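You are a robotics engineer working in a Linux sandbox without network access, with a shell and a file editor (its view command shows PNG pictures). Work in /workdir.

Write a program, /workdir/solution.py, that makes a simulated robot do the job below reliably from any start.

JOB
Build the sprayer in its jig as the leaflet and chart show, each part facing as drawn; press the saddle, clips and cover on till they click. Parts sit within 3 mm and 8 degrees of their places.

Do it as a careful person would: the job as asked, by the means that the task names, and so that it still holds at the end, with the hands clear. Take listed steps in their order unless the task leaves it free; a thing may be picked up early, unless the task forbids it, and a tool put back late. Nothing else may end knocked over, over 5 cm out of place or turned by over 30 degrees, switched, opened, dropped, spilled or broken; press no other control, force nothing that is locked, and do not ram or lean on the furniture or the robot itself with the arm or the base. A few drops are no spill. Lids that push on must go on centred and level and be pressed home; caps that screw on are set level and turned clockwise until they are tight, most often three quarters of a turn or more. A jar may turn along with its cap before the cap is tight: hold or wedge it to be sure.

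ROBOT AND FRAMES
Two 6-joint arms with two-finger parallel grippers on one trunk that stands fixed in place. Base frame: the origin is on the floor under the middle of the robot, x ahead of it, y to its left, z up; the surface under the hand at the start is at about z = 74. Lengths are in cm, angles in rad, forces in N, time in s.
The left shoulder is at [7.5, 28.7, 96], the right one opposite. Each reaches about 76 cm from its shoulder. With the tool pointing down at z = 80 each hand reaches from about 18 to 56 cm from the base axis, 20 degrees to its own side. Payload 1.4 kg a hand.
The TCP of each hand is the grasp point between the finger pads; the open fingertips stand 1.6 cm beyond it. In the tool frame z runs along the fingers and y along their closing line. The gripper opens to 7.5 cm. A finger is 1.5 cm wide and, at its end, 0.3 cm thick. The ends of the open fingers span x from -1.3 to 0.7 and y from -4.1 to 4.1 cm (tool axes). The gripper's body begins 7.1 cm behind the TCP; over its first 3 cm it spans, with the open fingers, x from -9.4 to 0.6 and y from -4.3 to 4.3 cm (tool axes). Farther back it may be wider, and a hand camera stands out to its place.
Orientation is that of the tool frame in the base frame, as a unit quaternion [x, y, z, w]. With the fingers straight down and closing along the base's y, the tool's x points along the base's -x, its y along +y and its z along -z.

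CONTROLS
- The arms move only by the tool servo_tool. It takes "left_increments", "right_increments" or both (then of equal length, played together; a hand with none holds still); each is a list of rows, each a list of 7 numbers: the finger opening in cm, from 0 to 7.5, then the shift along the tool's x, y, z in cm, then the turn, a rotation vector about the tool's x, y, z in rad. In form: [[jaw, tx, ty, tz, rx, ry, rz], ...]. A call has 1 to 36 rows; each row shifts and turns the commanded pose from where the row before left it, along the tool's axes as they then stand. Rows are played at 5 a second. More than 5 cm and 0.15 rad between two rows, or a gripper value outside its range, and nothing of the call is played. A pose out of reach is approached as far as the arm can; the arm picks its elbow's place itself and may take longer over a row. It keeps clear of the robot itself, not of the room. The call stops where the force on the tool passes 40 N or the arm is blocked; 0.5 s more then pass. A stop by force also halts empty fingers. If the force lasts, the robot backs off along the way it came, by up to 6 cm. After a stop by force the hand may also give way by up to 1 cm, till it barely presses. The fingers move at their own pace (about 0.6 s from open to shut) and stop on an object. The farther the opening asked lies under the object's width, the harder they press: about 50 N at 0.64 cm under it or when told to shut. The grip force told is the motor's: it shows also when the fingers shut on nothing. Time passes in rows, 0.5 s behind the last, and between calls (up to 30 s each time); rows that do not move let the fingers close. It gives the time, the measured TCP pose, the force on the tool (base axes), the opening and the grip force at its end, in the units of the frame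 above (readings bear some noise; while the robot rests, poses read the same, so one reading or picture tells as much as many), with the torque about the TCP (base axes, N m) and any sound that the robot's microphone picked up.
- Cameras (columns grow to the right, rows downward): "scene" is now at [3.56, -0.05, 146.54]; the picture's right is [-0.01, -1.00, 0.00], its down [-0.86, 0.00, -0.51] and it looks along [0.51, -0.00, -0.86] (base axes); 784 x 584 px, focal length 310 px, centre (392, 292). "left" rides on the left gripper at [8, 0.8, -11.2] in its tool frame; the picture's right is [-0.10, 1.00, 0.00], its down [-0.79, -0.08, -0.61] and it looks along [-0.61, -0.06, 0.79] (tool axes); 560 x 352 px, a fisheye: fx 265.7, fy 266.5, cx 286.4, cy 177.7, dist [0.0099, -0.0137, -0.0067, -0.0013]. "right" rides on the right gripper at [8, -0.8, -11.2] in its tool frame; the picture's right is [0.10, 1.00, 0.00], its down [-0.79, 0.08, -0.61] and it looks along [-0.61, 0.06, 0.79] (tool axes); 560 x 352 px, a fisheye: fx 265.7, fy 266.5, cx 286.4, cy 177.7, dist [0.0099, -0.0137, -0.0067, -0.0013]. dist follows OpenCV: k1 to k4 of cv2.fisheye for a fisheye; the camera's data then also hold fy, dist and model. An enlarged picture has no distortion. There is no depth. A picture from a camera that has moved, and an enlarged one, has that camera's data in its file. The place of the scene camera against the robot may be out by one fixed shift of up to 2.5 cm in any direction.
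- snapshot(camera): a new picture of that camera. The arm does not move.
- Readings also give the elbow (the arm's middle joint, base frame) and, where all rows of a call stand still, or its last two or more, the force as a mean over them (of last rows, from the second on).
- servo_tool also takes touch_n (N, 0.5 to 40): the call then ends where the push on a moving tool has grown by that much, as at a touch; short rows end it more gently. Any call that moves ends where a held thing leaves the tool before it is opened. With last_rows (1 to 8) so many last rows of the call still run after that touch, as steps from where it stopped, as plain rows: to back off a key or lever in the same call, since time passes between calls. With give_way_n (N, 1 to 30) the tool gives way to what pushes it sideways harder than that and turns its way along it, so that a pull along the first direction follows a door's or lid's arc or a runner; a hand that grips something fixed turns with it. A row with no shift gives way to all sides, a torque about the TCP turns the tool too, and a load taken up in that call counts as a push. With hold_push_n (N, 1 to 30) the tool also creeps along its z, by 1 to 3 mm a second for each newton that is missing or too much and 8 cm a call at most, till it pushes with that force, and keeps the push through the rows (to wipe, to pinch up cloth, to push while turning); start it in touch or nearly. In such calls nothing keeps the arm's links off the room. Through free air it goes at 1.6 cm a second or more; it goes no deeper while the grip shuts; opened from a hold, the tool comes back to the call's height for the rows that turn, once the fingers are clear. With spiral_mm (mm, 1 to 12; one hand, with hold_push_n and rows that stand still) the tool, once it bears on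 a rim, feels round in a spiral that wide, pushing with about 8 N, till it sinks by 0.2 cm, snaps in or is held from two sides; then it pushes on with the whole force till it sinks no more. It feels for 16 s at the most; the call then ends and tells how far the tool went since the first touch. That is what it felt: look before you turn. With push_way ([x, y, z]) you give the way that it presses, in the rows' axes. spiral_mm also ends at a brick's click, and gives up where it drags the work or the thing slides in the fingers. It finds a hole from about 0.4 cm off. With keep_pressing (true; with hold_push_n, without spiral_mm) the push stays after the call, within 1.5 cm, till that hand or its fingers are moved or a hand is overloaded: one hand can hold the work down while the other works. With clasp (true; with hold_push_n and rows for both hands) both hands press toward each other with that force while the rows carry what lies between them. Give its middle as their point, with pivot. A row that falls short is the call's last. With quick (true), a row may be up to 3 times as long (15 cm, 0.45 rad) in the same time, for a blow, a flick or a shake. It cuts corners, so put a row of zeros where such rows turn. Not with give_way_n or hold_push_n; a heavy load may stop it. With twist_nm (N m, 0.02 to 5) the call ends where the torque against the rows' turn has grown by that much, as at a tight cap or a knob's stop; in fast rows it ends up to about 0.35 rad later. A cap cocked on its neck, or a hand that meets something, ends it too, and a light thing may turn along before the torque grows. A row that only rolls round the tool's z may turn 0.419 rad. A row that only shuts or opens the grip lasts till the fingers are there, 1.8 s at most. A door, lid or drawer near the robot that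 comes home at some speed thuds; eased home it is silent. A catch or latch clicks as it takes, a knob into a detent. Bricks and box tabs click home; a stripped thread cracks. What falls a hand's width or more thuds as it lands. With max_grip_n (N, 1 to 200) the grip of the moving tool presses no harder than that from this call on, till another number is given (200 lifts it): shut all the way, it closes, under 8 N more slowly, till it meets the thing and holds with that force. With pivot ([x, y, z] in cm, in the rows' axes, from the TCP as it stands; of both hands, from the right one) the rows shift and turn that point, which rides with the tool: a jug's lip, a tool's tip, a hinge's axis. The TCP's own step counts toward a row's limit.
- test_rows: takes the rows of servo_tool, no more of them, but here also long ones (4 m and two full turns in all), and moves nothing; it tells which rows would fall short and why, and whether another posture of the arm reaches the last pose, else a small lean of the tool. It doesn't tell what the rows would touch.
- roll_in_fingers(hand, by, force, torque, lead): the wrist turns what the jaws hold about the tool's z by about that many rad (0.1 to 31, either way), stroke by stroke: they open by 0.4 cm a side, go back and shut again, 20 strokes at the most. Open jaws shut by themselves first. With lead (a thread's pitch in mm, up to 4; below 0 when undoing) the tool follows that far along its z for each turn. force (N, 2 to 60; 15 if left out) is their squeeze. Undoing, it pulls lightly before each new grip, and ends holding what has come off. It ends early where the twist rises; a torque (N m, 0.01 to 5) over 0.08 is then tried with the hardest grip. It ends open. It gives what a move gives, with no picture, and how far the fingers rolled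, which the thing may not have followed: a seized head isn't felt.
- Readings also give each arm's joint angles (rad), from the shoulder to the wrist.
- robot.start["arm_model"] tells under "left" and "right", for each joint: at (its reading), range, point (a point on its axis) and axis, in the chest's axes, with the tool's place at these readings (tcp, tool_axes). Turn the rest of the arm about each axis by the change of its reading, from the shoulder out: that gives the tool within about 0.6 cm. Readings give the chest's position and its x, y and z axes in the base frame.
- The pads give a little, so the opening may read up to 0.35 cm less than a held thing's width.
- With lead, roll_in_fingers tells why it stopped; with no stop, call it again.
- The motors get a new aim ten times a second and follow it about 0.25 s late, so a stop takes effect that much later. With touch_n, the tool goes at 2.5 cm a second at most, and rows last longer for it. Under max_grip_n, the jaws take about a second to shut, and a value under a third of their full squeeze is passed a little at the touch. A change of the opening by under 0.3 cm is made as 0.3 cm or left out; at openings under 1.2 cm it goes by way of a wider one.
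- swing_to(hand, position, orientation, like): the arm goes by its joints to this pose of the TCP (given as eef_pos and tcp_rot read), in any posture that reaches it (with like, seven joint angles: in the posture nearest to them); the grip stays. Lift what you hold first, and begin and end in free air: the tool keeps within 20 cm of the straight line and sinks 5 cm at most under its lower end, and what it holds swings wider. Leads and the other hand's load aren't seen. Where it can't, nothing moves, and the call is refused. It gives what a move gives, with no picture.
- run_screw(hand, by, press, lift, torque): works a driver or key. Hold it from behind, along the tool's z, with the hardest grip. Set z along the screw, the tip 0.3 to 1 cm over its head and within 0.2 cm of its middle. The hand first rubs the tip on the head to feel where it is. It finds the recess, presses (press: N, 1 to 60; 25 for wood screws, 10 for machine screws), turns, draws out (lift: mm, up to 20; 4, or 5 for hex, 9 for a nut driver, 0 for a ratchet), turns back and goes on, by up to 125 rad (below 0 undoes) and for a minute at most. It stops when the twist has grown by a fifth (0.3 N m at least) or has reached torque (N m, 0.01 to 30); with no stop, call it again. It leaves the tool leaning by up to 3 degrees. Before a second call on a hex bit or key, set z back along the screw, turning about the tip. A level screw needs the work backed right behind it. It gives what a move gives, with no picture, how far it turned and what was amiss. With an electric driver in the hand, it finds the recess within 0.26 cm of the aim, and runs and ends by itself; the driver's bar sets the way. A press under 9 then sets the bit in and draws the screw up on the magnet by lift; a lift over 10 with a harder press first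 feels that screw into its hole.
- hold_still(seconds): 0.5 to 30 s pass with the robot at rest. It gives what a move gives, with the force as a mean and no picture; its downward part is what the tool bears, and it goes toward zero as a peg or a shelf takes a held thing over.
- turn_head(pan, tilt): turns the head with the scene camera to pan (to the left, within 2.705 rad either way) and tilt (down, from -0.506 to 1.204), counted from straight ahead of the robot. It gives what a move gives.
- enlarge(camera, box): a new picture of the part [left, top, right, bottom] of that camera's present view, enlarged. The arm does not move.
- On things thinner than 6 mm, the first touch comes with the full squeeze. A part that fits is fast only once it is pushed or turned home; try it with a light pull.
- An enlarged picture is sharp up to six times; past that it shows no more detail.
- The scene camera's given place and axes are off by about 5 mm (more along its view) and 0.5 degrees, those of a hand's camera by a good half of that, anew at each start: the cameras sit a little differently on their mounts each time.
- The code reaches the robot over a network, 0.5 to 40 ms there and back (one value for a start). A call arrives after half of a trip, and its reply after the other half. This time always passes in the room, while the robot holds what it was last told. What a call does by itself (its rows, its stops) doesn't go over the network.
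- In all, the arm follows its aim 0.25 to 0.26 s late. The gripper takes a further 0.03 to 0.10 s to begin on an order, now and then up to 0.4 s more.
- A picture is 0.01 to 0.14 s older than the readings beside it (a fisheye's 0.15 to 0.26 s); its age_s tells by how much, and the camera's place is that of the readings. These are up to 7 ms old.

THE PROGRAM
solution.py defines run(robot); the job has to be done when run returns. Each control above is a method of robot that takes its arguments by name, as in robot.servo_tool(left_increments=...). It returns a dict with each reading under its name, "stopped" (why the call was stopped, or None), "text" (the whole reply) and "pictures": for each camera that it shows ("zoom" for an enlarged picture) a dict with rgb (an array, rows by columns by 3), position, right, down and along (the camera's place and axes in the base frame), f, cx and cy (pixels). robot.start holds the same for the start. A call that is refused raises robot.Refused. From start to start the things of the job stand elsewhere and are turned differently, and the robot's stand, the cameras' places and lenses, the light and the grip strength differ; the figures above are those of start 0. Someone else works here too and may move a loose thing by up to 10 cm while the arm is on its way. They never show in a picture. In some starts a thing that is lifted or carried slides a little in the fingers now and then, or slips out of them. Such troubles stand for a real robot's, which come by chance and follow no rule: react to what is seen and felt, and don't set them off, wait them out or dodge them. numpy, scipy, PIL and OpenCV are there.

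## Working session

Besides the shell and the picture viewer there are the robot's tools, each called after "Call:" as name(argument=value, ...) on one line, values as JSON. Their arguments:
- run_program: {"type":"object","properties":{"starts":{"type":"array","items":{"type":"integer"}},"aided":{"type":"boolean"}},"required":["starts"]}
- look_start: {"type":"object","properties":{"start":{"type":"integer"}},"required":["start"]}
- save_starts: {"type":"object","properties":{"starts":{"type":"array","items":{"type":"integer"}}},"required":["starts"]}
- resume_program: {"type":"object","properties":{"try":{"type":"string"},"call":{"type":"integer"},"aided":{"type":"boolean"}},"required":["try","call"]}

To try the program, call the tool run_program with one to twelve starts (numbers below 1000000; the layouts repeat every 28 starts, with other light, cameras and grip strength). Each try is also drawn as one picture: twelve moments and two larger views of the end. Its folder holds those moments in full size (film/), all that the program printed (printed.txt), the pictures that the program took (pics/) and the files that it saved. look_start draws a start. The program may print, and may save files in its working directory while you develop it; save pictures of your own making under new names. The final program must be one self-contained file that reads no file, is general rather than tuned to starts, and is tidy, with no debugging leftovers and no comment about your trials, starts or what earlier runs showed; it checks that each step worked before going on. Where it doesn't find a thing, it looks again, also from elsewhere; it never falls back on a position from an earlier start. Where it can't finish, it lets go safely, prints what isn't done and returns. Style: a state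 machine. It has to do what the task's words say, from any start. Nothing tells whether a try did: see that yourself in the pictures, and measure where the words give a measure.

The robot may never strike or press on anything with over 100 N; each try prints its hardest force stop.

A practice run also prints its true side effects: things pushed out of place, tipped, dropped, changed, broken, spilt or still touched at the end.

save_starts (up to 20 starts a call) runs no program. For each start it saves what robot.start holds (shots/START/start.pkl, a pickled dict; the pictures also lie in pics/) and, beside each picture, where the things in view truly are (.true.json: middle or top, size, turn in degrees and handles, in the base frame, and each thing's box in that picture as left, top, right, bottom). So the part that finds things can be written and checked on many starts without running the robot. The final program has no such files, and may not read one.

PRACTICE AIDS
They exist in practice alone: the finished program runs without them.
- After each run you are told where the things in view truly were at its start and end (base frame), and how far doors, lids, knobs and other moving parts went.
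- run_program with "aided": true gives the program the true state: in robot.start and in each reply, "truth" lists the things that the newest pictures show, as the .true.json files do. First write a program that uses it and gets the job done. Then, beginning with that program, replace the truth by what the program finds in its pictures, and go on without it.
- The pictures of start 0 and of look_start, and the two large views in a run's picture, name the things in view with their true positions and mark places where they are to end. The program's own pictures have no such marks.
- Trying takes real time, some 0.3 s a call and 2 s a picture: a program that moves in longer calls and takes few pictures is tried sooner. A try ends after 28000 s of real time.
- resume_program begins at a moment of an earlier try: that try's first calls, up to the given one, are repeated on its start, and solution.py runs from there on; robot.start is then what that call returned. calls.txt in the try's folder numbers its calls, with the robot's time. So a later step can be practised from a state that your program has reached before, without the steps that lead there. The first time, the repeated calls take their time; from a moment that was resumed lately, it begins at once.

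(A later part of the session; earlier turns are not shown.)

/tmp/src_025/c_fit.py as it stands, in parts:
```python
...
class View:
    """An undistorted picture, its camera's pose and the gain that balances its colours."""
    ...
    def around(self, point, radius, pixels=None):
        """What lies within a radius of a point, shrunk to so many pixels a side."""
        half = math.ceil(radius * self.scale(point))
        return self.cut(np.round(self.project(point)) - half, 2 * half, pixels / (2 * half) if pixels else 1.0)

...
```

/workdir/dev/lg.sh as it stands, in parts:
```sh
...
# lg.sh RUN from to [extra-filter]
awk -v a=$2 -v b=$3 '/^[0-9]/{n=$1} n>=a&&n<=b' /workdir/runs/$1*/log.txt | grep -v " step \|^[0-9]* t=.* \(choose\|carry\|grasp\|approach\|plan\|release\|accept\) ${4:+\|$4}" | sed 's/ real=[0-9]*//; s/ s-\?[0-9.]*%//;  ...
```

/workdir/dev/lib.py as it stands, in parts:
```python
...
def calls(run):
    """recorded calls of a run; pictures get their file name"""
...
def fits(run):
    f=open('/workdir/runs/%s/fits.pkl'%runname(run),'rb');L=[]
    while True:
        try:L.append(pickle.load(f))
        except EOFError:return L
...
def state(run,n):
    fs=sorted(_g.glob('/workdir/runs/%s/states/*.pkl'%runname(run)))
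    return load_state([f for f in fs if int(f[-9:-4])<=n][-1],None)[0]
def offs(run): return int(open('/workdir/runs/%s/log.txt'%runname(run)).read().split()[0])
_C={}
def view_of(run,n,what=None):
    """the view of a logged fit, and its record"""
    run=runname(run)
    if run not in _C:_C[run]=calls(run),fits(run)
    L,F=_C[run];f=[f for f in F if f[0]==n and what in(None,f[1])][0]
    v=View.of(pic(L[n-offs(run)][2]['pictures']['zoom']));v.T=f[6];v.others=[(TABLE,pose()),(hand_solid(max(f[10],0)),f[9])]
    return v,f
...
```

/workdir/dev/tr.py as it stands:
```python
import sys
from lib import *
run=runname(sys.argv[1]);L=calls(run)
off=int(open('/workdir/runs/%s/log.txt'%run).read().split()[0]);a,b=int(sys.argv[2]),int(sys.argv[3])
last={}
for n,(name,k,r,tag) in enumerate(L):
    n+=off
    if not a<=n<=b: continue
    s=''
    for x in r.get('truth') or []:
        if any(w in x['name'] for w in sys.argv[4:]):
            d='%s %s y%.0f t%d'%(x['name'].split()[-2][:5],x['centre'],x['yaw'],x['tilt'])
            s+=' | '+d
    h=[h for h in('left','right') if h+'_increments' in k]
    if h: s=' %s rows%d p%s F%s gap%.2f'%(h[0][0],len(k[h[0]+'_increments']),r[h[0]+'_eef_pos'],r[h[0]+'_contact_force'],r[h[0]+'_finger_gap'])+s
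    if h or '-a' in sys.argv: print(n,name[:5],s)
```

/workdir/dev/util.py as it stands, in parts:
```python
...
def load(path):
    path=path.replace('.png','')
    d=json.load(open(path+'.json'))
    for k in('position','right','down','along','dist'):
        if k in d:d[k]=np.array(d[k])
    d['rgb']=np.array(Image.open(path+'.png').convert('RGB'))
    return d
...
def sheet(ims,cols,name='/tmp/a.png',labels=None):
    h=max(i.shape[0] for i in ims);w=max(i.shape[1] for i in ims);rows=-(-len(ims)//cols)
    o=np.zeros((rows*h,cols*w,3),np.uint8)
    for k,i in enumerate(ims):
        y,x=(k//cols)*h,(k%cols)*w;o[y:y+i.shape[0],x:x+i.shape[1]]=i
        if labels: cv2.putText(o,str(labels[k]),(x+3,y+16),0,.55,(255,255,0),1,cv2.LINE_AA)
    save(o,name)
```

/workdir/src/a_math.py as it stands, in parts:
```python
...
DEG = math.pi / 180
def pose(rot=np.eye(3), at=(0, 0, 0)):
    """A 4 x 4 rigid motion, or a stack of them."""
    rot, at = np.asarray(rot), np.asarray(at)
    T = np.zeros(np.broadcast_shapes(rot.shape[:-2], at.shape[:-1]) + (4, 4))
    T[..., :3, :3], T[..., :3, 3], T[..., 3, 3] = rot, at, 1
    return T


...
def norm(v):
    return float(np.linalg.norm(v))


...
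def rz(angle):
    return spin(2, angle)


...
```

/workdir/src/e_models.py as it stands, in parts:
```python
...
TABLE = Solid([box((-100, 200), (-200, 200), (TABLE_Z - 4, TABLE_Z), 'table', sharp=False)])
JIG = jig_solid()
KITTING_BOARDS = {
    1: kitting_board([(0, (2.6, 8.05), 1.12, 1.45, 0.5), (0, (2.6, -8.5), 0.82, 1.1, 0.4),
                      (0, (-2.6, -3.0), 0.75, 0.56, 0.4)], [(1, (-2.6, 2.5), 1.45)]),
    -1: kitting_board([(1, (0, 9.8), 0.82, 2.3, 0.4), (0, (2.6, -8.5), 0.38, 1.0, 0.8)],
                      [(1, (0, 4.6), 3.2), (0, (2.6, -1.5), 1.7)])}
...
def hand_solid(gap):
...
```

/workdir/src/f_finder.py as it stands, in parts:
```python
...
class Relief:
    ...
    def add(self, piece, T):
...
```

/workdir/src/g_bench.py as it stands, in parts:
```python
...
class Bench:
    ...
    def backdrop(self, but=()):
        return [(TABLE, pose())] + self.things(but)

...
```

```bash
cd /workdir; sed -n '/^def cradle/,/^def ledges/p' src/e_models.py | cut -c1-200; sed -n '/^def cover_solid/,/^def kitting/p' src/e_models.py | cut -c1-180; grep -n "_POSTS =" src/e_models.py; cat dev/ov2.py
```

```text
def cradle(axis, place, half, bed, ribs, floor, top=-0.05):
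    """Ribs across the axis and two end stops round a part with these half sizes."""
    thin = half[axis] < 0.5
    pieces = guides(1 - axis, place[1 - axis], half[1 - axis], 0.21,
                    about(place[axis], min(0.6, half[axis] + 0.21)), floor, -0.4)
    for rib in ribs:
        spans = [about(place[axis], half[axis]), about(rib, 0.205)]
        pieces += guides(axis, place[axis], half[axis], 0.21 if thin else 0.3, spans[1], floor, top)
        pieces.append(box(spans[axis], spans[1 - axis], (floor, bed), 'grey'))
    return pieces


def ledges(axis, place, reach, bed, floor, top):
def cover_solid():
    pieces = []
    for radius, top, span in ((3.05, 2.53, (-11.1, 11.1)), (3.25, 2.75, (-0.24, 9.38))):
        dome = [(BARREL + radius * math.cos(a), 0.7 + (top - 0.7) * math.sin(a)) for a in np.linspace(0, np.pi, 17)]
        pieces.append(prism([(BARREL + radius, 0)] + dome + [(BARREL - radius, 0)], 1, *span, 'white'))
    edge = [(0, 0)] + [(0.26 * (1 - math.cos(a)), 1.68 + 0.26 * math.sin(a)) for a in np.linspace(0, np.pi / 2, 4)]
    pieces += loft([(handle_outline(-inset, 4.5), z) for inset, z in edge]
                   + [(window_outline(inset), z) for inset, z in edge[::-1]], 'white')
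    return Solid(pieces + [rod(0.32, 2, 1.93, 1.944, 'any', at, sides=12) for at in HANDLE_POSTS])


# The jig's blocks: the axis they face along, their inner face, the way outward, and their span.
BLOCKS = [(1, 9.426, 1, (-5.01, -1.5)), (1, 0.156, -1, (-5.01, -1.5)), (0, -9.293, -1, (3.03, 6.55)),
          (0, 9.348, 1, (5.04, 8.05)), (0, 9.237, 1, (-10.28, -8.05)), (0, 2.823, -1, (-10.28, -8.05))]
BLOCK_THICKNESS, BLOCK_HEIGHT = 1.25, 2.82


def jig_solid():
    pads = [((-8.84, -7.63), (1.02, 8.57), 1.0), ((4.83, 7.25), (8.05, 9.06), 0.38),
            ((4.83, 7.25), (0.51, 2.53), 0.28), ((4.83, 7.25), (-9.57, -8.56), 0.38)]
    return Solid([box((-11.25, 11.25), (-13.1, 13.1), (-PLATE, 0), 'grey', bevel=0.1)]
                 + [chamfered(axis, face, way, BLOCK_THICKNESS, span, 0, BLOCK_HEIGHT, 0.4, 'blue')
                    for axis, face, way, span in BLOCKS]
                 + [box(x, y, (0, height), 'blue') for x, y, height in pads])


def kitting_board(rails, slots):
9:HANDLE_POSTS = [(2.0, 8.3), (2.0, 0.9), (-8.14, 8.31), (-8.14, 1.3)]
10:BARREL_POSTS = [(8.15, 10.0), (3.85, 10.0), (7.965, 1.2), (8.05, -9.8), (3.94, -9.8)]
import sys,glob,cv2,numpy as np
from util import sheet
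cols=int(sys.argv[1]);k=int(sys.argv[2]);crop=float(sys.argv[3]);ims=[];lab=[]
for a in sys.argv[4:]:
    r,n,w=a.split(':')
    for f in sorted(glob.glob('/workdir/runs/%s/ov/%05d_%s*'%(r.replace('_','_start'),int(n),w)))[-1:]:
        im=cv2.imread(f)[...,::-1];h,w_=im.shape[:2];c=int(h*(1-crop)/2);d=int(w_*(1-crop)/2)
        ims.append(cv2.resize(im[c:h-c,d:w_-d],(k,k*(h-2*c)//(w_-2*d)),interpolation=cv2.INTER_AREA));lab.append(a)
sheet(ims,cols,labels=lab)
```

```bash
cd /workdir; for a in "025_start3 1168 1175" "027_start11 1058 1065" "027_start13 1017 1026" "027_start7 1081 1088"; do echo $a; python3 dev/tr.py $a "lower shell" jet cover 2>&1 | sed 's/servo  //; s/ gap1.4[0-9]//; s/| lower/S/; s/| brass/J/; s/| vente/C/; s/, /,/g' | cut -c1-160; done
```

```text
025_start3 1168 1175
1168 r rows2 p[42.16,-2.55,81.17] F[-1.8,-1.8,-1.2] S [45.9,-2.9,77.3] y-90 t0 J [51.9,-12.7,77.9] y-90 t46 C [45.9,-3.0,80.6] y-90 t1
1169 r rows2 p[41.96,-2.6,81.14] F[0.1,0.7,-1.2] S [45.9,-2.9,77.3] y-90 t0 J [51.9,-12.7,77.9] y-90 t46 C [45.7,-3.1,80.6] y-90 t1
1170 r rows2 p[42.04,-2.49,81.15] F[-1.4,-0.9,-0.3] S [45.9,-2.9,77.3] y-90 t0 J [51.9,-12.7,77.9] y-90 t46 C [45.8,-3.0,80.6] y-90 t1
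1171 r rows2 p[42.05,-2.49,81.15] F[-0.3,0.4,0.6] S [45.9,-2.9,77.3] y-90 t0 J [51.9,-12.7,77.9] y-90 t46 C [45.8,-3.0,80.6] y-90 t1
1172 r rows5 p[42.04,-2.49,80.71] F[-4.9,-3.6,0.4] S [45.9,-2.9,77.3] y-90 t0 J [51.9,-12.7,77.9] y-90 t46 C [45.8,-2.9,80.2] y-90 t1
1173 r rows6 p[42.01,-2.48,80.12] F[-1.3,-0.4,0.5] S [45.8,-2.9,77.3] y-90 t0 J [51.7,-12.7,77.9] y-92 t44 C [45.8,-2.9,79.6] y-90 t1
1174 r rows2 p[42.02,-2.47,80.02] F[-0.2,0.5,1.6] S [45.8,-2.9,77.3] y-90 t0 J [51.7,-12.7,77.9] y-92 t44 C [45.8,-2.9,79.5] y-90 t1
1175 r rows6 p[41.91,-2.33,79.99] F[-5.0,-3.6,0.6] S [45.8,-2.9,77.3] y-90 t0 J [51.7,-12.7,77.9] y-92 t44 C [45.8,-2.9,79.5] y-90 t1
027_start11 1058 1065
1058 r rows2 p[56.43,3.53,82.37] F[0.4,0.0,0.3] S [60.9,2.0,77.3] y-91 t0 J [66.8,-7.8,77.9] y-91 t23 C [61.0,2.1,80.7] y-90 t1
1059 r rows5 p[56.31,3.36,81.58] F[-6.3,-4.9,-0.6] S [60.9,2.0,77.3] y-91 t0 J [66.8,-7.8,77.9] y-91 t23 C [60.8,2.0,79.9] y-90 t0
1060 r rows2 p[56.59,3.5,81.94] F[4.9,3.4,-1.6] S [60.9,2.0,77.3] y-91 t0 J [66.8,-7.8,77.9] y-91 t23 C [61.2,2.0,80.2] y-91 t1
1061 r rows5 p[56.58,3.42,81.73] F[0.2,-0.3,0.5] S [60.9,2.0,77.3] y-91 t0 J [66.8,-7.8,77.9] y-91 t23 C [61.0,2.1,80.0] y-90 t1
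1062 r rows5 p[56.41,3.53,81.54] F[-1.7,-0.7,-1.0] S [60.9,2.0,77.3] y-91 t0 J [66.8,-7.8,77.9] y-91 t23 C [61.0,2.0,79.9] y-91 t0
1063 r rows5 p[56.44,3.54,81.24] F[0.6,1.1,-0.3] S [61.0,2.0,77.3] y-90 t0 J [67.0,-7.8,77.9] y-85 t24 C [61.0,2.0,79.5] y-91 t1
1064 r rows2 p[56.47,3.37,81.2] F[-6.7,-5.5,0.3] S [61.0,2.0,77.3] y-90 t0 J [67.0,-7.8,77.9] y-85 t23 C [61.0,2.0,79.5] y-91 t0
1065 r rows2 p[56.45,3.5,81.24] F[-0.9,-0.2,-0.7] S [61.0,2.0,77.3] y-90 t0 J [67.0,-7.8,77.9] y-85 t23 C [61.0,2.0,79.5] y-91 t0
027_start13 1017 1026
1017 r rows5 p[49.06,2.47,81.47] F[-0.4,-0.1,0.2] S [50.9,1.9,77.3] y-91 t0 J [56.7,-7.9,78.0] y-98 t13 C [51.1,2.2,80.9] y-90 t1
1018 r rows2 p[48.96,2.34,81.34] F[-0.9,0.3,-0.2] S [50.9,1.9,77.3] y-91 t0 J [56.7,-7.9,78.0] y-98 t13 C [51.0,2.1,80.7] y-90 t1
1019 r rows5 p[49.03,2.45,80.94] F[-1.9,-2.4,-0.3] S [50.9,1.9,77.3] y-91 t0 J [56.7,-7.9,78.0] y-98 t13 C [51.1,2.2,80.3] y-90 t1
1020 r rows2 p[48.84,2.26,81.05] F[3.6,1.7,-1.4] S [50.9,1.9,77.3] y-91 t0 J [56.7,-7.9,78.0] y-98 t13 C [50.9,1.9,80.3] y-90 t1
1021 r rows5 p[48.85,2.17,80.62] F[1.0,1.2,-1.1] S [50.9,1.9,77.3] y-91 t0 J [56.7,-7.9,78.0] y-98 t13 C [50.8,2.0,79.9] y-90 t0
1022 r rows5 p[48.96,2.01,80.24] F[6.7,6.0,-0.3] S [50.8,2.0,77.3] y-91 t0 J [56.5,-7.8,78.0] y-100 t13 C [50.8,1.9,79.5] y-90 t0
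1023 r rows6 p[48.76,2.21,80.13] F[-1.8,-2.6,0.8] S [50.8,2.0,77.3] y-91 t0 J [56.5,-7.8,78.0] y-100 t13 C [50.8,1.9,79.5] y-90 t0
1024 r rows5 p[48.74,2.23,80.13] F[0.1,-1.0,1.7] S [50.8,2.0,77.3] y-91 t0 J [56.5,-7.8,78.0] y-100 t13 C [50.8,1.9,79.5] y-90 t0
1025 r rows5 p[48.82,2.3,80.14] F[-3.0,-3.8,1.5] S [50.9,2.0,77.3] y-91 t0 J [56.6,-7.8,77.9] y-99 t14 C [50.9,2.0,79.5] y-90 t0
1026 r rows6 p[48.81,2.29,80.12] F[-1.4,-1.7,2.6] S [50.9,2.0,77.3] y-91 t0 J [56.6,-7.8,77.9] y-99 t14 C [50.9,2.0,79.5] y-90 t0
027_start7 1081 1088
1081 r rows2 p[45.7,8.28,82.0] F[-1.6,-2.0,0.2] S [50.8,6.9,77.3] y-91 t0 J [56.6,-2.9,77.9] y-90 t23 C [50.8,7.0,80.7] y-91 t1
1082 r rows2 p[45.61,8.25,82.05] F[-1.9,-1.8,-0.9] S [50.8,6.9,77.3] y-91 t0 J [56.6,-2.9,77.9] y-90 t23 C [50.8,6.9,80.8] y-91 t1
1083 r rows5 p[45.56,8.29,81.77] F[-2.1,-2.2,-0.5] S [50.8,6.9,77.3] y-91 t0 J [56.6,-2.9,77.9] y-90 t23 C [50.8,6.8,80.6] y-91 t0
1084 r rows5 p[45.43,8.26,81.21] F[0.3,0.5,-0.5] S [50.8,6.9,77.3] y-91 t0 J [56.6,-2.9,77.9] y-90 t23 C [50.7,6.8,80.0] y-91 t0
1085 r rows2 p[45.54,8.15,81.19] F[-4.1,-4.2,-0.7] S [50.8,6.9,77.3] y-91 t0 J [56.6,-2.9,77.9] y-90 t23 C [50.7,6.8,80.0] y-91 t0
1086 r rows5 p[45.59,8.27,80.68] F[2.9,2.5,1.0] S [50.8,6.9,77.3] y-91 t0 J [56.5,-2.8,77.9] y-97 t19 C [50.7,6.9,79.5] y-90 t0
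1087 r rows2 p[45.62,8.27,80.68] F[-2.1,-1.7,-0.6] S [50.8,6.9,77.3] y-91 t0 J [56.5,-2.8,77.9] y-97 t19 C [50.8,7.0,79.5] y-90 t0
1088 r rows2 p[45.61,8.28,80.64] F[0.4,0.5,1.3] S [50.8,6.9,77.3] y-91 t0 J [56.5,-2.8,77.9] y-97 t19 C [50.8,7.0,79.5] y-90 t0
```

```bash
cd /workdir; awk '/plan brass jet|search brass jet/{f=1} f' runs/029_start17/log.txt | grep -v "step\| choose\| carry" | cut -c1-130 | sed 's/ s-\?[0-9.]*%//; s/^ */ /; s/ real=[0-9]*//' | head -70
```

```text
 73 t=137 plan brass jet
 L w1.6 c9.1 [46.61 11.69 76.12] t4 az-150 r4 sl4.3 -> [27.65 1.61 76.12] t0 az30 r0 sl13.3 table
 73 t=137 approach brass jet
 76 sight 0.17 [-0.10 0.11 -0.02] [2.80 1.50 -177.80] 
 76 t=147 search brass jet
 survey: jig [44.57 -3.43] boards [1, -1] missing []
 86 t=152 plan brass jet
 L w1.6 c11.1 [46.61 11.70 76.12] t4 az-149 r4 sl4.2 -> [27.65 1.61 76.12] t0 az30 r0 sl13.3 table
 86 t=152 approach brass jet
 88 sight 0.24 [-0.23 0.16 -0.05] [-0.10 -0.00 1.50] 
 90 sight 0.23 [0.11 -0.22 -0.00] [-1.30 -0.80 0.70] 
 reach [0.001 -0.002 0.070] [-3.40 0.80 -0.50] open 1.30
 97 t=175 grasp brass jet
 gap 1.48 1.60 F [0.50 0.50 0.10]
 100 held 0.59 [0.09 -0.04 0.16] [0.00 -0.70 0.20] n55
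 101 t=182 put_down brass jet
 102 held 0.50 [0.002 0.005 -0.003] [0.00 0.10 -0.10] n55
 down [-0.13 0.14 -0.21 0.00 0.00 0.01] [-0.40 0.00 2.30]
 104 t=184 release brass jet
 released 2.47 [-0.06 0.02 -0.09]
 TRUTH brass jet [-27.80 -16.23 -1.66] yaw 30 tilt 0
 108 t=190 relocate brass jet
 109 sight 0.20 [0.13 -0.15 -0.46] [-151.10 -85.70 21.00] 
 109 t=190 plan motor saddle
 R w3.6 c10.4 [46.14 -8.43 77.14] t22 az61 r0 sl12.0 -> [37.68 13.45 76.13] t23 az60 r0 sl4.8 table
 109 t=190 approach motor saddle
 112 sight 0.68 [-0.12 0.15 0.04] [0.10 0.00 -0.20] 
 114 sight 0.54 [-0.046 0.040 0.007] [0.20 0.30 0.20] 
 reach [-0.032 -0.033 -0.075] [1.50 -0.10 -0.50] open 1.80
 118 t=210 grasp motor saddle
 gap 3.56 3.62 F [0.60 1.00 0.30]
 121 held 0.76 [-0.15 0.03 -0.08] [-0.20 -0.00 -0.30] n213
 122 t=218 put_down motor saddle
 123 held 0.78 [0.004 0.003 -0.008] [-0.10 -0.00 0.00] n210
 down [0.06 0.07 -0.30 0.00 -0.00 -0.00] [0.00 -2.10 2.60]
 125 t=221 release motor saddle
 released 4.46 [0.002 -0.000 0.040]
 TRUTH motor saddle [-18.10 -19.34 -2.46] yaw 152 tilt 90
 129 t=227 relocate motor saddle
 130 sight 0.73 [0.12 0.08 -0.03] [0.60 -0.10 0.00] 
 130 t=227 plan lower shell
 L w3.6 c5.2 [49.96 34.24 77.60] t2 az-10 r0 sl5.5 -> [43.92 4.12 79.27] t0 az130 r0 sl3.4 seat
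 130 t=227 approach lower shell
 133 sight 0.62 [-0.04 0.01 -0.27] [0.80 0.20 -0.40] 
 135 sight 0.63 [0.03 -0.15 0.02] [-0.00 -0.10 -0.00] 
 reach [-0.02 -0.07 -0.10] [-1.10 -0.60 -0.10] open 1.80
 138 t=244 grasp lower shell
 gap 3.55 3.61 F [0.00 0.50 0.60]
 141 held 0.81 [-0.04 -0.03 -0.21] [0.60 0.20 0.00] n612
 142 t=252 align lower shell
 143 held 0.79 [0.000 0.001 0.003] [0.000 0.000 -0.000] n579
 143 base 0.89 [0.11 -0.01 -0.22] [0.30 0.00 -0.30] n230
 align [0.21 -0.07 -0.72] [-0.04 -0.31 -0.22]
 149 held 0.84 [0.001 -0.001 -0.005] [-0.000 -0.000 0.000] n578
 149 base 0.88 [-0.12 -0.03 0.04] [0.10 0.10 -0.10] n209
 align [0.30 -0.32 0.75] [-0.69 -1.17 0.03]
 152 held 0.81 [-0.000 0.001 0.003] [0.00 0.10 0.00] n575
 152 base 0.87 [0.071 -0.008 0.025] [-0.10 -0.10 0.00] n220
 align [0.11 -0.01 -0.01] [0.06 -0.05 0.09]
 153 t=262 insert lower shell
 159 held 0.81 [0.001 -0.000 -0.005] [-0.000 -0.000 0.000] n578
 159 base 0.85 [-0.002 -0.000 -0.069] [0.000 0.000 0.000] n255
 inserted rise 0.53 [-0.06 0.09 0.40]
 159 t=268 release lower shell
 released 4.03 [-0.019 -0.012 0.008]
 TRUTH shell [45.8, -3.0, 77.3] -90.00 0
 163 t=275 check lower shell
 164 base 0.90 [0.001 0.023 0.028] [-0.10 -0.00 -0.00] n373
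 167 base 0.86 [-0.13 0.07 -0.27] [0.00 0.20 0.00] n351
 167 placed0 0.81 [0.024 0.025 0.010] [-0.00 0.00 0.40] n1152
```

```bash
cd /workdir; awk '/accept inline filter/{f=1} f' runs/029_start17/log.txt | grep -v "step\| choose\| carry\|scan " | cut -c1-130 | sed 's/ s-\?[0-9.]*%//; s/^ */ /; s/ real=[0-9]*//' | head -40; cd dev; python3 ov2.py 4 320 0.8 029_17:76:sight 029_17:88:sight 029_17:90:sight 029_17:109:sight; ls ../runs/029_start17/ov | grep sight | tail -8 | tr '\n' ' '
```

```text
 331 t=497 accept inline filter
 FINAL inline filter [0.10 0.06 0.04] yaw -1 tilt 22
 331 t=497 plan brass jet
 R w1.6 c4.8 [28.20 0.67 75.87] t5 az104 r1 sl18.3 -> [50.49 -13.00 79.78] t0 az-149 r0 sl3.6 seat
 331 t=497 approach brass jet
 334 sight 0.27 [0.06 -0.13 -0.11] [-0.10 -0.20 1.10] 
 336 sight 0.05 [0.070 -0.060 -0.004] [-0.10 -0.10 -0.00] 
 336 t=511 search brass jet
 survey: jig [44.57 -3.43] boards [1, -1] missing []
 346 t=516 plan brass jet
 R w1.6 c4.4 [28.33 0.74 76.07] t15 az121 r0 sl18.5 -> [50.48 -13.34 79.58] t15 az89 r0 sl8.5 seat
 346 t=516 approach brass jet
 348 sight 0.34 [-0.03 -0.26 -0.34] [3.50 2.00 0.10] 
 350 sight 0.17 [-0.028 -0.066 -0.014] [-0.10 -0.00 0.20] 
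 350 t=530 search brass jet
 survey: jig [44.57 -3.43] boards [1, -1] missing []
 360 t=534 plan brass jet
 R w1.6 c4.8 [28.42 0.56 76.10] t22 az119 r0 sl17.4 -> [50.48 -13.54 79.61] t22 az89 r0 sl7.2 seat
 360 t=534 approach brass jet
 362 sight 0.19 [-0.27 -0.12 -0.01] [0.10 0.10 5.70] 
 364 sight 0.15 [-0.02 0.12 0.01] [0.80 0.60 -0.00] 
 364 t=548 search brass jet
 survey: jig [44.57 -3.43] boards [1, -1] missing ['brass jet']
 411 t=672 search brass jet
 survey: jig [44.57 -3.43] boards [1, -1] missing ['brass jet']
 458 t=794 search brass jet
 survey: jig [44.57 -3.43] boards [1, -1] missing ['brass jet']
 505 t=918 finish brass jet
00297_sight.jpg 00299_sight.jpg 00334_sight.jpg 00336_sight.jpg 00348_sight.jpg 00350_sight.jpg 00362_sight.jpg 00364_sight.jpg 
```

View /tmp/a.png

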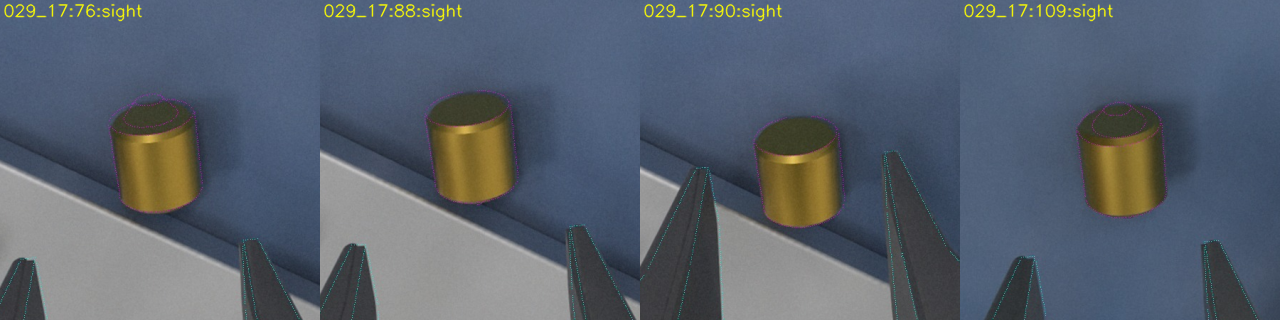

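```bash
cd /workdir/dev; python3 ov2.py 6 215 0.6 029_17:334:sight 029_17:336:sight 029_17:348:sight 029_17:350:sight 029_17:362:sight 029_17:364:sight; sed -n 1,75p ../src/c_fit.py | cut -c1-170
```

```text
# ---------------------------------------------------------------- pictures and model fitting

# Colour of each paint as (log red/green, log blue/green) once grey is balanced, and its tolerance.
HUES = {'red': (1.05, -0.04, 0.28), 'orange': (0.47, -1.0, 0.24), 'brass': (0.23, -0.98, 0.22),
        'yellow': (0.2, -1.1, 0.2), 'green': (-0.6, -0.47, 0.28), 'teal': (-1.0, 0.03, 0.28),
        'blue': (-0.46, 0.52, 0.24), 'navy': (-0.17, 0.5, 0.2), 'purple': (0.25, 0.59, 0.24),
        'table': (-0.24, 0.29, 0.26)}

# Range of brightness of the paints that have no colour.
SHADES = {'black': (-1, 0.38), 'hand': (-1, 0.46), 'grey': (0.1, 9), 'silver': (0.05, 9), 'cream': (0.2, 9),
          'white': (0.23, 9)}


def chroma(colours):
    c = np.log(np.maximum(colours, 0) + 0.025)
    return c[..., 0] - c[..., 1], c[..., 2] - c[..., 1]


def likeness(colours, paint):
    """How well balanced colours, scaled to a table brightness of 0.3, fit a paint (0 to 1)."""
    name = PAINTS[paint]
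    u, v = chroma(colours)
    strength = np.hypot(u, v)
    if name in HUES:
        u0, v0, tolerance = HUES[name]
        off = np.arctan2(u * v0 - v * u0, u * u0 + v * v0)
        share = strength / math.hypot(u0, v0)
        return np.exp(-0.5 * (off / tolerance) ** 2) * np.clip((share - 0.2) / 0.25, 0, 1)
    if name == 'any':
        return np.ones(u.shape, np.float32)
    light = colours.mean(-1)
    plain = np.exp(-0.5 * (strength / {'silver': 0.45, 'cream': 0.28}.get(name, 0.21)) ** 2)
    low, high = SHADES[name]
    return plain * np.clip(np.minimum(light - low, high - light) / 0.13, 0, 1)


def balance(raw):
    """The gain that makes the grey things among these colours grey, and the table 0.3 bright."""
    colours = raw.reshape(-1, 3) / np.float32(255)
    u, v = chroma(colours)
    light = colours.mean(1)
    plain = (np.hypot(u, v) < 0.2) & (light > 0.3) & (light < 0.9)
    table = (v - u > 0.35) & (v - u < 0.95) & (np.abs(u + v) < 0.25)
    tint, levels = np.ones(3), [(0.0, 0.03)]
    if plain.mean() > 0.04:
        tint = np.median(light[plain, None] / colours[plain], 0)
        levels.append((math.log(0.55 / np.median(light[plain])), 0.3 * plain.mean()))
    if table.mean() > 0.04:
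        levels.append((math.log(0.3 / np.median(light[table])), table.mean()))
    values, weights = zip(*levels)
    return tint * math.exp(np.average(values, weights=weights))


class View:
    """An undistorted picture, its camera's pose and the gain that balances its colours."""

    def __init__(self, raw, T, f, centre, gain=1.0):
        self.raw, self.T, self.f, self.centre, self.gain = raw, T, f, centre, gain
        self.size = np.array(raw.shape[1::-1])
        self.blurred = {}
        self.others = []

    @classmethod
    def of(cls, picture):
        u, _, v = np.linalg.svd(np.stack([picture[k] for k in ('right', 'down', 'along')], 1))
        return cls(picture['rgb'], pose(u @ v, picture['position']), picture['f'],
                   np.array([picture['cx'], picture['cy']]) - 0.5, balance(picture['rgb'][::6, ::6]))

    def cut(self, low, side, shrink=1.0):
        """The box of these sides, from this pixel on, as a view of its own."""
        side = np.ceil(np.broadcast_to(side, 2)).astype(int)
        size = np.round(side * shrink).astype(int)
        patch = cv2.getRectSubPix(self.raw, tuple(side.tolist()), tuple((low + (side - 1) / 2).tolist()))
        view = View(cv2.resize(patch, tuple(size.tolist()), interpolation=cv2.INTER_AREA), self.T,
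                    self.f * size[0] / side[0], (self.centre - low + 0.5) * size / side - 0.5, self.gain)
```

View /tmp/a.png

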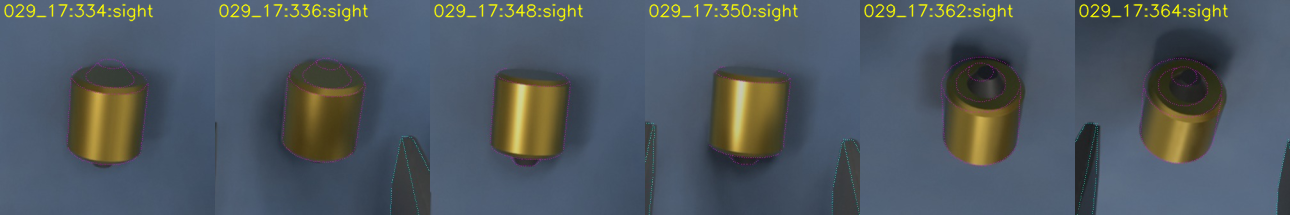

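```bash
cd /workdir; sed -n 118,293p src/c_fit.py | cut -c1-170
```

```text
        out = cv2.remap(self.smooth(sigma), flat[..., 0], flat[..., 1], cv2.INTER_LINEAR,
                        borderMode=cv2.BORDER_REPLICATE)
        return out.reshape(pixels.shape[:-1] + (3,))


Edges = namedtuple('Edges', 'points pixels normals paints contrast weights index along')


def visible_edges(solid, T, view, step=5.0, most=900):
    """Points on the solid's edges that the view should show, with what lies on both sides."""
    eye = view.T[:3, 3]
    ends, normals = apply(T, solid.edges), solid.edge_normals @ T[:3, :3].T
    facing = (normals * (eye - ends.mean(1))[:, None]).sum(2) > 0
    outline = facing[:, 0] ^ facing[:, 1]
    ahead = ((ends - eye) @ view.T[:3, 2] > 1.5).all(1)
    flat = view.project(ends)
    inside = ((flat.max(1) > 0) & (flat.min(1) < view.size)).all(1)
    crease = facing.all(1) & ~solid.edge_smooth & (solid.edge_bevel < 0.12)
    index = np.flatnonzero((outline | crease) & ahead & inside & solid.edge_sharp)
    length = np.minimum(np.linalg.norm(flat[index, 1] - flat[index, 0], axis=1), 900)
    step = max(step, length.sum() / (3 * most))
    counts = np.diff(np.floor(np.r_[0, np.cumsum(length / step)]).astype(int))
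    first = np.repeat(np.cumsum(counts) - counts, counts)
    along = (np.arange(counts.sum()) - first + 0.5) / np.repeat(counts, counts)
    index = np.repeat(index, counts)
    run = ends[index, 1] - ends[index, 0]
    sharp = ends[index, 0] + along[:, None] * run
    pixels = view.project(sharp)
    tangent = unit(view.project(sharp + 0.01 * unit(run)) - pixels)
    across = np.c_[tangent[:, 1], -tangent[:, 0]]
    pair = normals[index]
    outward = unit(np.cross(run, sharp - eye))
    outward *= np.where((outward * pair.sum(1)).sum(1) < 0, -1, 1)[:, None]
    outward = np.where(outline[index, None], outward, unit(pair.sum(1)))
    core = pair.sum(1) / np.maximum(1 + (pair[:, 0] * pair[:, 1]).sum(1), 0.3)[:, None]
    points = sharp + solid.edge_bevel[index, None] * (outward - core)
    rounded = solid.edge_bevel[index] / np.linalg.norm(run, axis=1)
    keep = view.shows(pixels) & ((np.minimum(along, 1 - along) > rounded) | (rounded > 0.15))
    rows = np.flatnonzero(keep)
    n = len(rows)
    probes = np.vstack([pixels[rows] + s * across[rows] for s in (0, -1.3, 1.3)])
    depth, paint, normal = cast([(solid, T)] + view.others, eye, view.rays(probes))
    depth, paint, normal = depth.reshape(3, n), paint.reshape(3, n), normal.reshape(3, n, 3)
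    distance = np.linalg.norm(sharp[rows] - eye, axis=1)
    differs = (paint[1] != paint[2]) | ((normal[1] * normal[2]).sum(1) < 0.85) | (
        np.abs(depth[1] - depth[2]) > 0.7)
    hand = (paint[1:] == PAINT['hand']) & (depth[1:] < distance) & (solid.paints[0] != PAINT['hand'])
    seen = (depth[0] > distance - 0.04) & differs & ~hand.any(0)
    height = eye[2] + depth[1:] * view.rays(pixels[rows])[:, 2]
    contrast = normal[2, :, 2] - normal[1, :, 2] + np.clip(0.5 * (height[1] - height[0]), -0.6, 0.6)
    contrast = np.where(paint[1] == paint[2], contrast, 0)
    weights = np.where(paint[1] == paint[2], np.clip(np.abs(contrast), 0.15, 0.8), 1.0)
    chosen = np.flatnonzero(seen)
    if len(chosen) > most:
        chosen = chosen[np.linspace(0, len(chosen) - 1, most).astype(int)]
    rows = rows[chosen]
    return Edges(points[rows], view.project(points[rows]), across[rows], paint[1:, chosen].T,
                 contrast[chosen], weights[chosen], index[rows], along[rows])


def edge_evidence(view, edges, reach):
    """Offsets across each edge point at which the picture has a fitting edge, and their strength."""
    stride = max(1.0, reach / 14)
    offsets = np.arange(-reach - 2 * stride, reach + 2.1 * stride, stride)
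    tangent = np.c_[-edges.normals[:, 1], edges.normals[:, 0]]
    line = edges.pixels[:, None] + offsets[:, None] * edges.normals[:, None]
    sigma = 0.6 * round(stride)
    colours = sum(view.colours(line + s * tangent[:, None], sigma) for s in (-1.5, 0, 1.5)) / 3
    change = colours[:, 2:] - colours[:, :-2]
    slope = np.linalg.norm(change, axis=2)
    left, mid, right = slope[:, :-2], slope[:, 1:-1], slope[:, 2:]
    peak = (mid >= left) & (mid > right)
    places = offsets[2:-2] + stride * peak * 0.5 * (left - right) / np.minimum(left - 2 * mid + right, -1e-6)
    floor = 0.025 + 0.09 * colours[:, 2:-2].mean(2)
    strength = peak * mid ** 2 / (mid ** 2 + floor ** 2)
    sides = colours[:, :-4], colours[:, 4:]
    for side in (0, 1):
        for paint in set(edges.paints[:, side]) - {PAINT['any']}:
            rows = np.flatnonzero(edges.paints[:, side] == paint)
            strength[rows] *= 0.1 + 0.9 * likeness(sides[side][rows], paint)
            if PAINTS[paint] in HUES or PAINTS[paint] == 'black':
                rows = rows[edges.paints[rows, 1 - side] == PAINT['any']]
                strength[rows] *= 1 - 0.7 * likeness(sides[1 - side][rows], paint)
    brighter = np.sign(change[:, 1:-1].sum(2))
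    wrong = brighter * edges.contrast[:, None] < -0.25
    return places, np.where(wrong, 0.25, 1) * strength * view.shows(line[:, 2:-2], 1)


def edge_jacobian(view, edges, pivot):
    """Pixels that each edge point moves across its edge for a twist about the pivot."""
    c = apply(inv(view.T), edges.points)
    n = edges.normals
    pull = np.c_[n, -(n * c[:, :2]).sum(1) / c[:, 2]] * (view.f / c[:, 2:]) @ view.T[:3, :3].T
    return np.c_[pull, np.cross(edges.points - pivot, pull)]


def matched(places, strength, expected, sigma):
    """Soft choice among each point's candidates: the weight of the match and its offset."""
    share = strength * np.exp(-0.5 * ((places - expected[:, None]) / sigma) ** 2)
    total = share.sum(1)
    return total / (total + 0.12), (share * places).sum(1) / (total + 1e-9), total


def best_shift(view, edges, reach):
    """The shift of the picture, within reach pixels, that lays most edge points on edges."""
    stride = max(1, round(reach / 22))
    rows = np.linspace(0, len(edges.pixels) - 1, min(350, len(edges.pixels))).astype(int)
    part = Edges(*(a[rows] for a in edges))
    grid = np.arange(-reach, reach + 0.1, stride)
    shifts = np.stack(np.meshgrid(grid, grid), -1).reshape(-1, 2)
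    gap = 0.8 * stride + 0.8
    score = np.zeros(len(shifts))
    for paints in {tuple(p) for p in part.paints}:
        k = np.flatnonzero((part.paints == paints).all(1))
        at = part.pixels[k, None] + shifts
        a, b = (view.colours(at + s * part.normals[k, None], 0.6 * stride) for s in (-gap, gap))
        slope = ((a - b) ** 2).sum(2)
        fit = slope / (slope + (0.04 + 0.07 * (a + b).mean(2)) ** 2)
        fit *= (0.1 + 0.9 * likeness(a, paints[0])) * (0.1 + 0.9 * likeness(b, paints[1]))
        fit *= np.where(np.sign((b - a).sum(2)) * part.contrast[k, None] < -0.25, 0.25, 1)
        score += part.weights[k] @ np.where(view.shows(at, 0), fit, 0.15)
    score *= 1 - 0.15 * (shifts ** 2).sum(1) / reach ** 2
    return shifts[score.argmax()]


Fit = namedtuple('Fit', 'T info score count')
SIZE_DOUBT = 0.018


def fit_pose(solid, T, views, info, reach=0.4, pivot=None, search=0.0, mean=None, most=900):
    """The solid's pose that best fits the views.

    info is the information matrix, about the pivot, of the expected pose (mean, else T).
    reach and search are how far, in cm, edges are looked for and the whole is shifted first.
    The solid may look a little larger or smaller than it is, so its size tells its distance only roughly.
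    """
    mean = T if mean is None else mean
    pivot = apply(T, solid.middle) if pivot is None else pivot
    if search:
        view = views[0]
        edges = visible_edges(solid, T, view, most=most)
        if len(edges.pixels) > 8:
            scale = view.scale(edges.points.mean(0))
            shift = best_shift(view, edges, search * scale) / scale
            T = shifted(T, view.T[:3, :2] @ shift)
    size = 0.0
    for span in (reach, reach / 2, reach / 4, 0):
        sets = []
        for view in views:
            edges = visible_edges(solid, T, view, most=most)
            if len(edges.pixels):
                scale = view.scale(edges.points.mean(0))
                pixels, close = max(3.0, span * scale, 0.06 * scale), max(1.3, 0.027 * scale)
                J, sight_line = edge_jacobian(view, edges, pivot), edges.points.mean(0) - view.T[:3, 3]
                swell = J[:, :3] @ sight_line * SIZE_DOUBT / solid.radius
                sets.append((edges.weights, np.c_[J, swell], pixels, close, *edge_evidence(view, edges, pixels)))
        if not sets:
            return Fit(T, info, 0.0, 0)
        prior = block_diag(info, 1)
        off, change = np.r_[twist_between(mean, T, pivot), 0], np.r_[np.zeros(6), size]
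        for share in (0.6, 0.5, 0.42, 0.35, 0.3, 0.27, 0.27):
            total, pull, hit, count = prior.copy(), -prior @ off, 0.0, 0.0
            for weights, J, pixels, close, places, strength in sets:
                sigma = max(0.8, share * pixels)
                sure, offset, _ = matched(places, strength, J @ change, sigma)
                w = weights * sure / (4 * sigma ** 2) * min(1, 200 / len(J))
                total += J.T @ (w[:, None] * J)
                pull += J.T @ (w * offset)
                hit += weights @ np.minimum(1, 1.6 * matched(places, strength, J @ change, close)[2])
                count += weights.sum()
            change = np.linalg.solve(total, pull)
        T, size, score = moved(T, change[:6], pivot), change[6], hit / count
    note_size(size * SIZE_DOUBT / solid.radius)  #dev
    return Fit(T, np.linalg.inv(np.linalg.inv(total)[:6, :6]), score, count)
```

```bash
cd /workdir/dev; cat > d_jet.py <<'E'
from lib import *
import lib
D=[]
for d in sorted(_ for a in ('025','026','027','029') for _ in glob.glob('/workdir/runs/%s*'%a)):
    run=d.split('/')[-1]
    try: F=fits(run);L=calls(run)
    except Exception as e: continue
    o=offs(run);k=0;seen=set()
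    for f in F:
        if f[2]!='brass jet' or f[1] not in('sight','held','placed0') or f[4] is None or (f[0],f[1]) in seen: continue
        seen.add((f[0],f[1]))
        tr=[x for x in L[f[0]-o][2].get('truth') or [] if x['name']=='brass jet']
        if not tr or norm(f[4][:3,3]-tr[0]['centre'])>4: continue
        if f[1]=='held' and sum(1 for x in D if x['run']==run and x['what']=='held')>=3: continue
        if f[1]=='placed0' and sum(1 for x in D if x['run']==run and x['what']=='placed0')>=3: continue
        v,_=view_of(run,f[0],f[1]);j=state(run,f[0]);p=j.bench.parts[5]
        T=f[4];yaw=math.atan2(T[1,1],T[0,1])/DEG-180;dy=(yaw-tr[0]['yaw']+180)%360-180
        if abs(dy)>90: T=T@pose(rz(np.pi))
        c=v.around(T[:3,3],4.2);c.blurred={}
        names={id(x.solid):n for n,x in vars(lib).items() if isinstance(x,Kind)}
        oth=[(s,S) for s,S in j.bench.backdrop([p]) if norm(S[:3,3]-T[:3,3])<s.radius+6 or s is TABLE]
        ids={id(TABLE):'TABLE',id(JIG):'JIG',id(KITTING_BOARDS[1]):'KITTING_BOARDS[1]',id(KITTING_BOARDS[-1]):'KITTING_BOARDS[-1]',**{i:n+'.solid' for i,n in names.items()}}
        oth=[(ids.get(id(s)),S) for s,S in oth];oth=[x for x in oth if x[0]]
        D.append(dict(run=run,n=f[0],what=f[1],T=T,wrong=abs(dy)>90,dy=dy,q=f[5],raw=c.raw,cam=(c.T,c.f,c.centre,c.gain),oth=oth,hand=(f[10],f[9])))
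    lib._C.clear()
pickle.dump(D,open('/tmp/jet.pkl','wb'))
for w in('sight','held','placed0'):
    X=[x for x in D if x['what']==w];print(w,len(X),'wrong',[(x['run'][-9:],x['n']) for x in X if x['wrong']],'q',np.percentile([x['q'] for x in X],[0,10,50,90]))
E
python3 d_jet.py; sed -n 76,112p ../src/c_fit.py; sed -n 1,12p ../src/b_solid.py
```

```text
sight 96 wrong [('7_start12', 330), ('7_start12', 477), ('27_start6', 365), ('27_start7', 71), ('9_start17', 76), ('9_start17', 109), ('9_start17', 334), ('9_start17', 336), ('9_start34', 317)] q [-0.199  0.168  0.298  0.558]
held 65 wrong [] q [0.213 0.323 0.509 0.767]
placed0 28 wrong [] q [0.571 0.59  0.649 0.75 ]
        view.others = self.others
        return view

    def around(self, point, radius, pixels=None):
        """What lies within a radius of a point, shrunk to so many pixels a side."""
        half = math.ceil(radius * self.scale(point))
        return self.cut(np.round(self.project(point)) - half, 2 * half, pixels / (2 * half) if pixels else 1.0)

    def whole(self, scale):
        """The whole view, shrunk to so many pixels for a cm of the table."""
        return self.cut(np.zeros(2), self.size, min(1.0, scale / self.scale(self.on_level(self.size / 2, TABLE_Z))))

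    def smooth(self, sigma):
        if sigma not in self.blurred:
            colours = self.raw.astype(np.float32) * (np.float32(self.gain) / 255)
            self.blurred[sigma] = cv2.GaussianBlur(colours, (0, 0), sigma)
        return self.blurred[sigma]

    def pixels(self):
        return np.stack(np.meshgrid(np.arange(self.size[0]), np.arange(self.size[1])), -1)

    def project(self, points):
        c = apply(inv(self.T), points)
        return self.centre + self.f * c[..., :2] / np.maximum(c[..., 2:], 1e-3)

    def rays(self, pixels):
        d = (np.asarray(pixels, float) - self.centre) / self.f
        return unit(np.concatenate([d, np.ones(d.shape[:-1] + (1,))], -1)) @ self.T[:3, :3].T

    def on_level(self, pixels, z):
        rays, eye = self.rays(pixels), self.T[:3, 3]
        return eye + rays * ((z - eye[2]) / rays[..., 2:])

    def scale(self, point):
        """Pixels per cm at a point."""
        return self.f / max(1.0, (point - self.T[:3, 3]) @ self.T[:3, 2])

# ---------------------------------------------------------------- solids

PAINTS = ['any', 'grey', 'silver', 'white', 'cream', 'black', 'red', 'orange', 'brass', 'yellow',
          'green', 'teal', 'blue', 'navy', 'purple', 'table', 'hand']
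PAINT = {name: i for i, name in enumerate(PAINTS)}


class Piece:
    """A convex solid between two rings of corners; its edges are rounded by bevel."""

    def __init__(self, ring0, ring1, paint, bevel=0.0, sharp=True):
        a, b = np.asarray(ring0, float), np.asarray(ring1, float)
```

```bash
cd /workdir/dev; cat > jetlib.py <<'E'
from lib import *
D=pickle.load(open('/tmp/jet.pkl','rb'))
def vw(x):
    v=View(x['raw'],*x['cam']);v.others=[(eval(s),S) for s,S in x['oth']]+[(hand_solid(max(x['hand'][0],0)),x['hand'][1])];return v
E
python3 - <<'E'
from jetlib import *
X=sorted([x for x in D if x['what']=='sight'],key=lambda x:x['q'])
X=X[:16]+[x for x in X[16:] if x['wrong']]+X[40::9]+[x for x in D if x['what']=='held'][::11]+[x for x in D if x['what']=='placed0'][::6]
ims=[];lab=[]
for x in X[:40]:
    v=vw(x).around(x['T'][:3,3],1.7,128);ims.append(np.clip(v.raw*np.float32(v.gain)*1.3,0,255).astype(np.uint8));lab.append('%s %d%s'%(x['run'][2]+x['run'][9:],x['n'],'W'*int(x['wrong'])))
sheet(ims,10,labels=lab)
E
```

```text
(no output)
```

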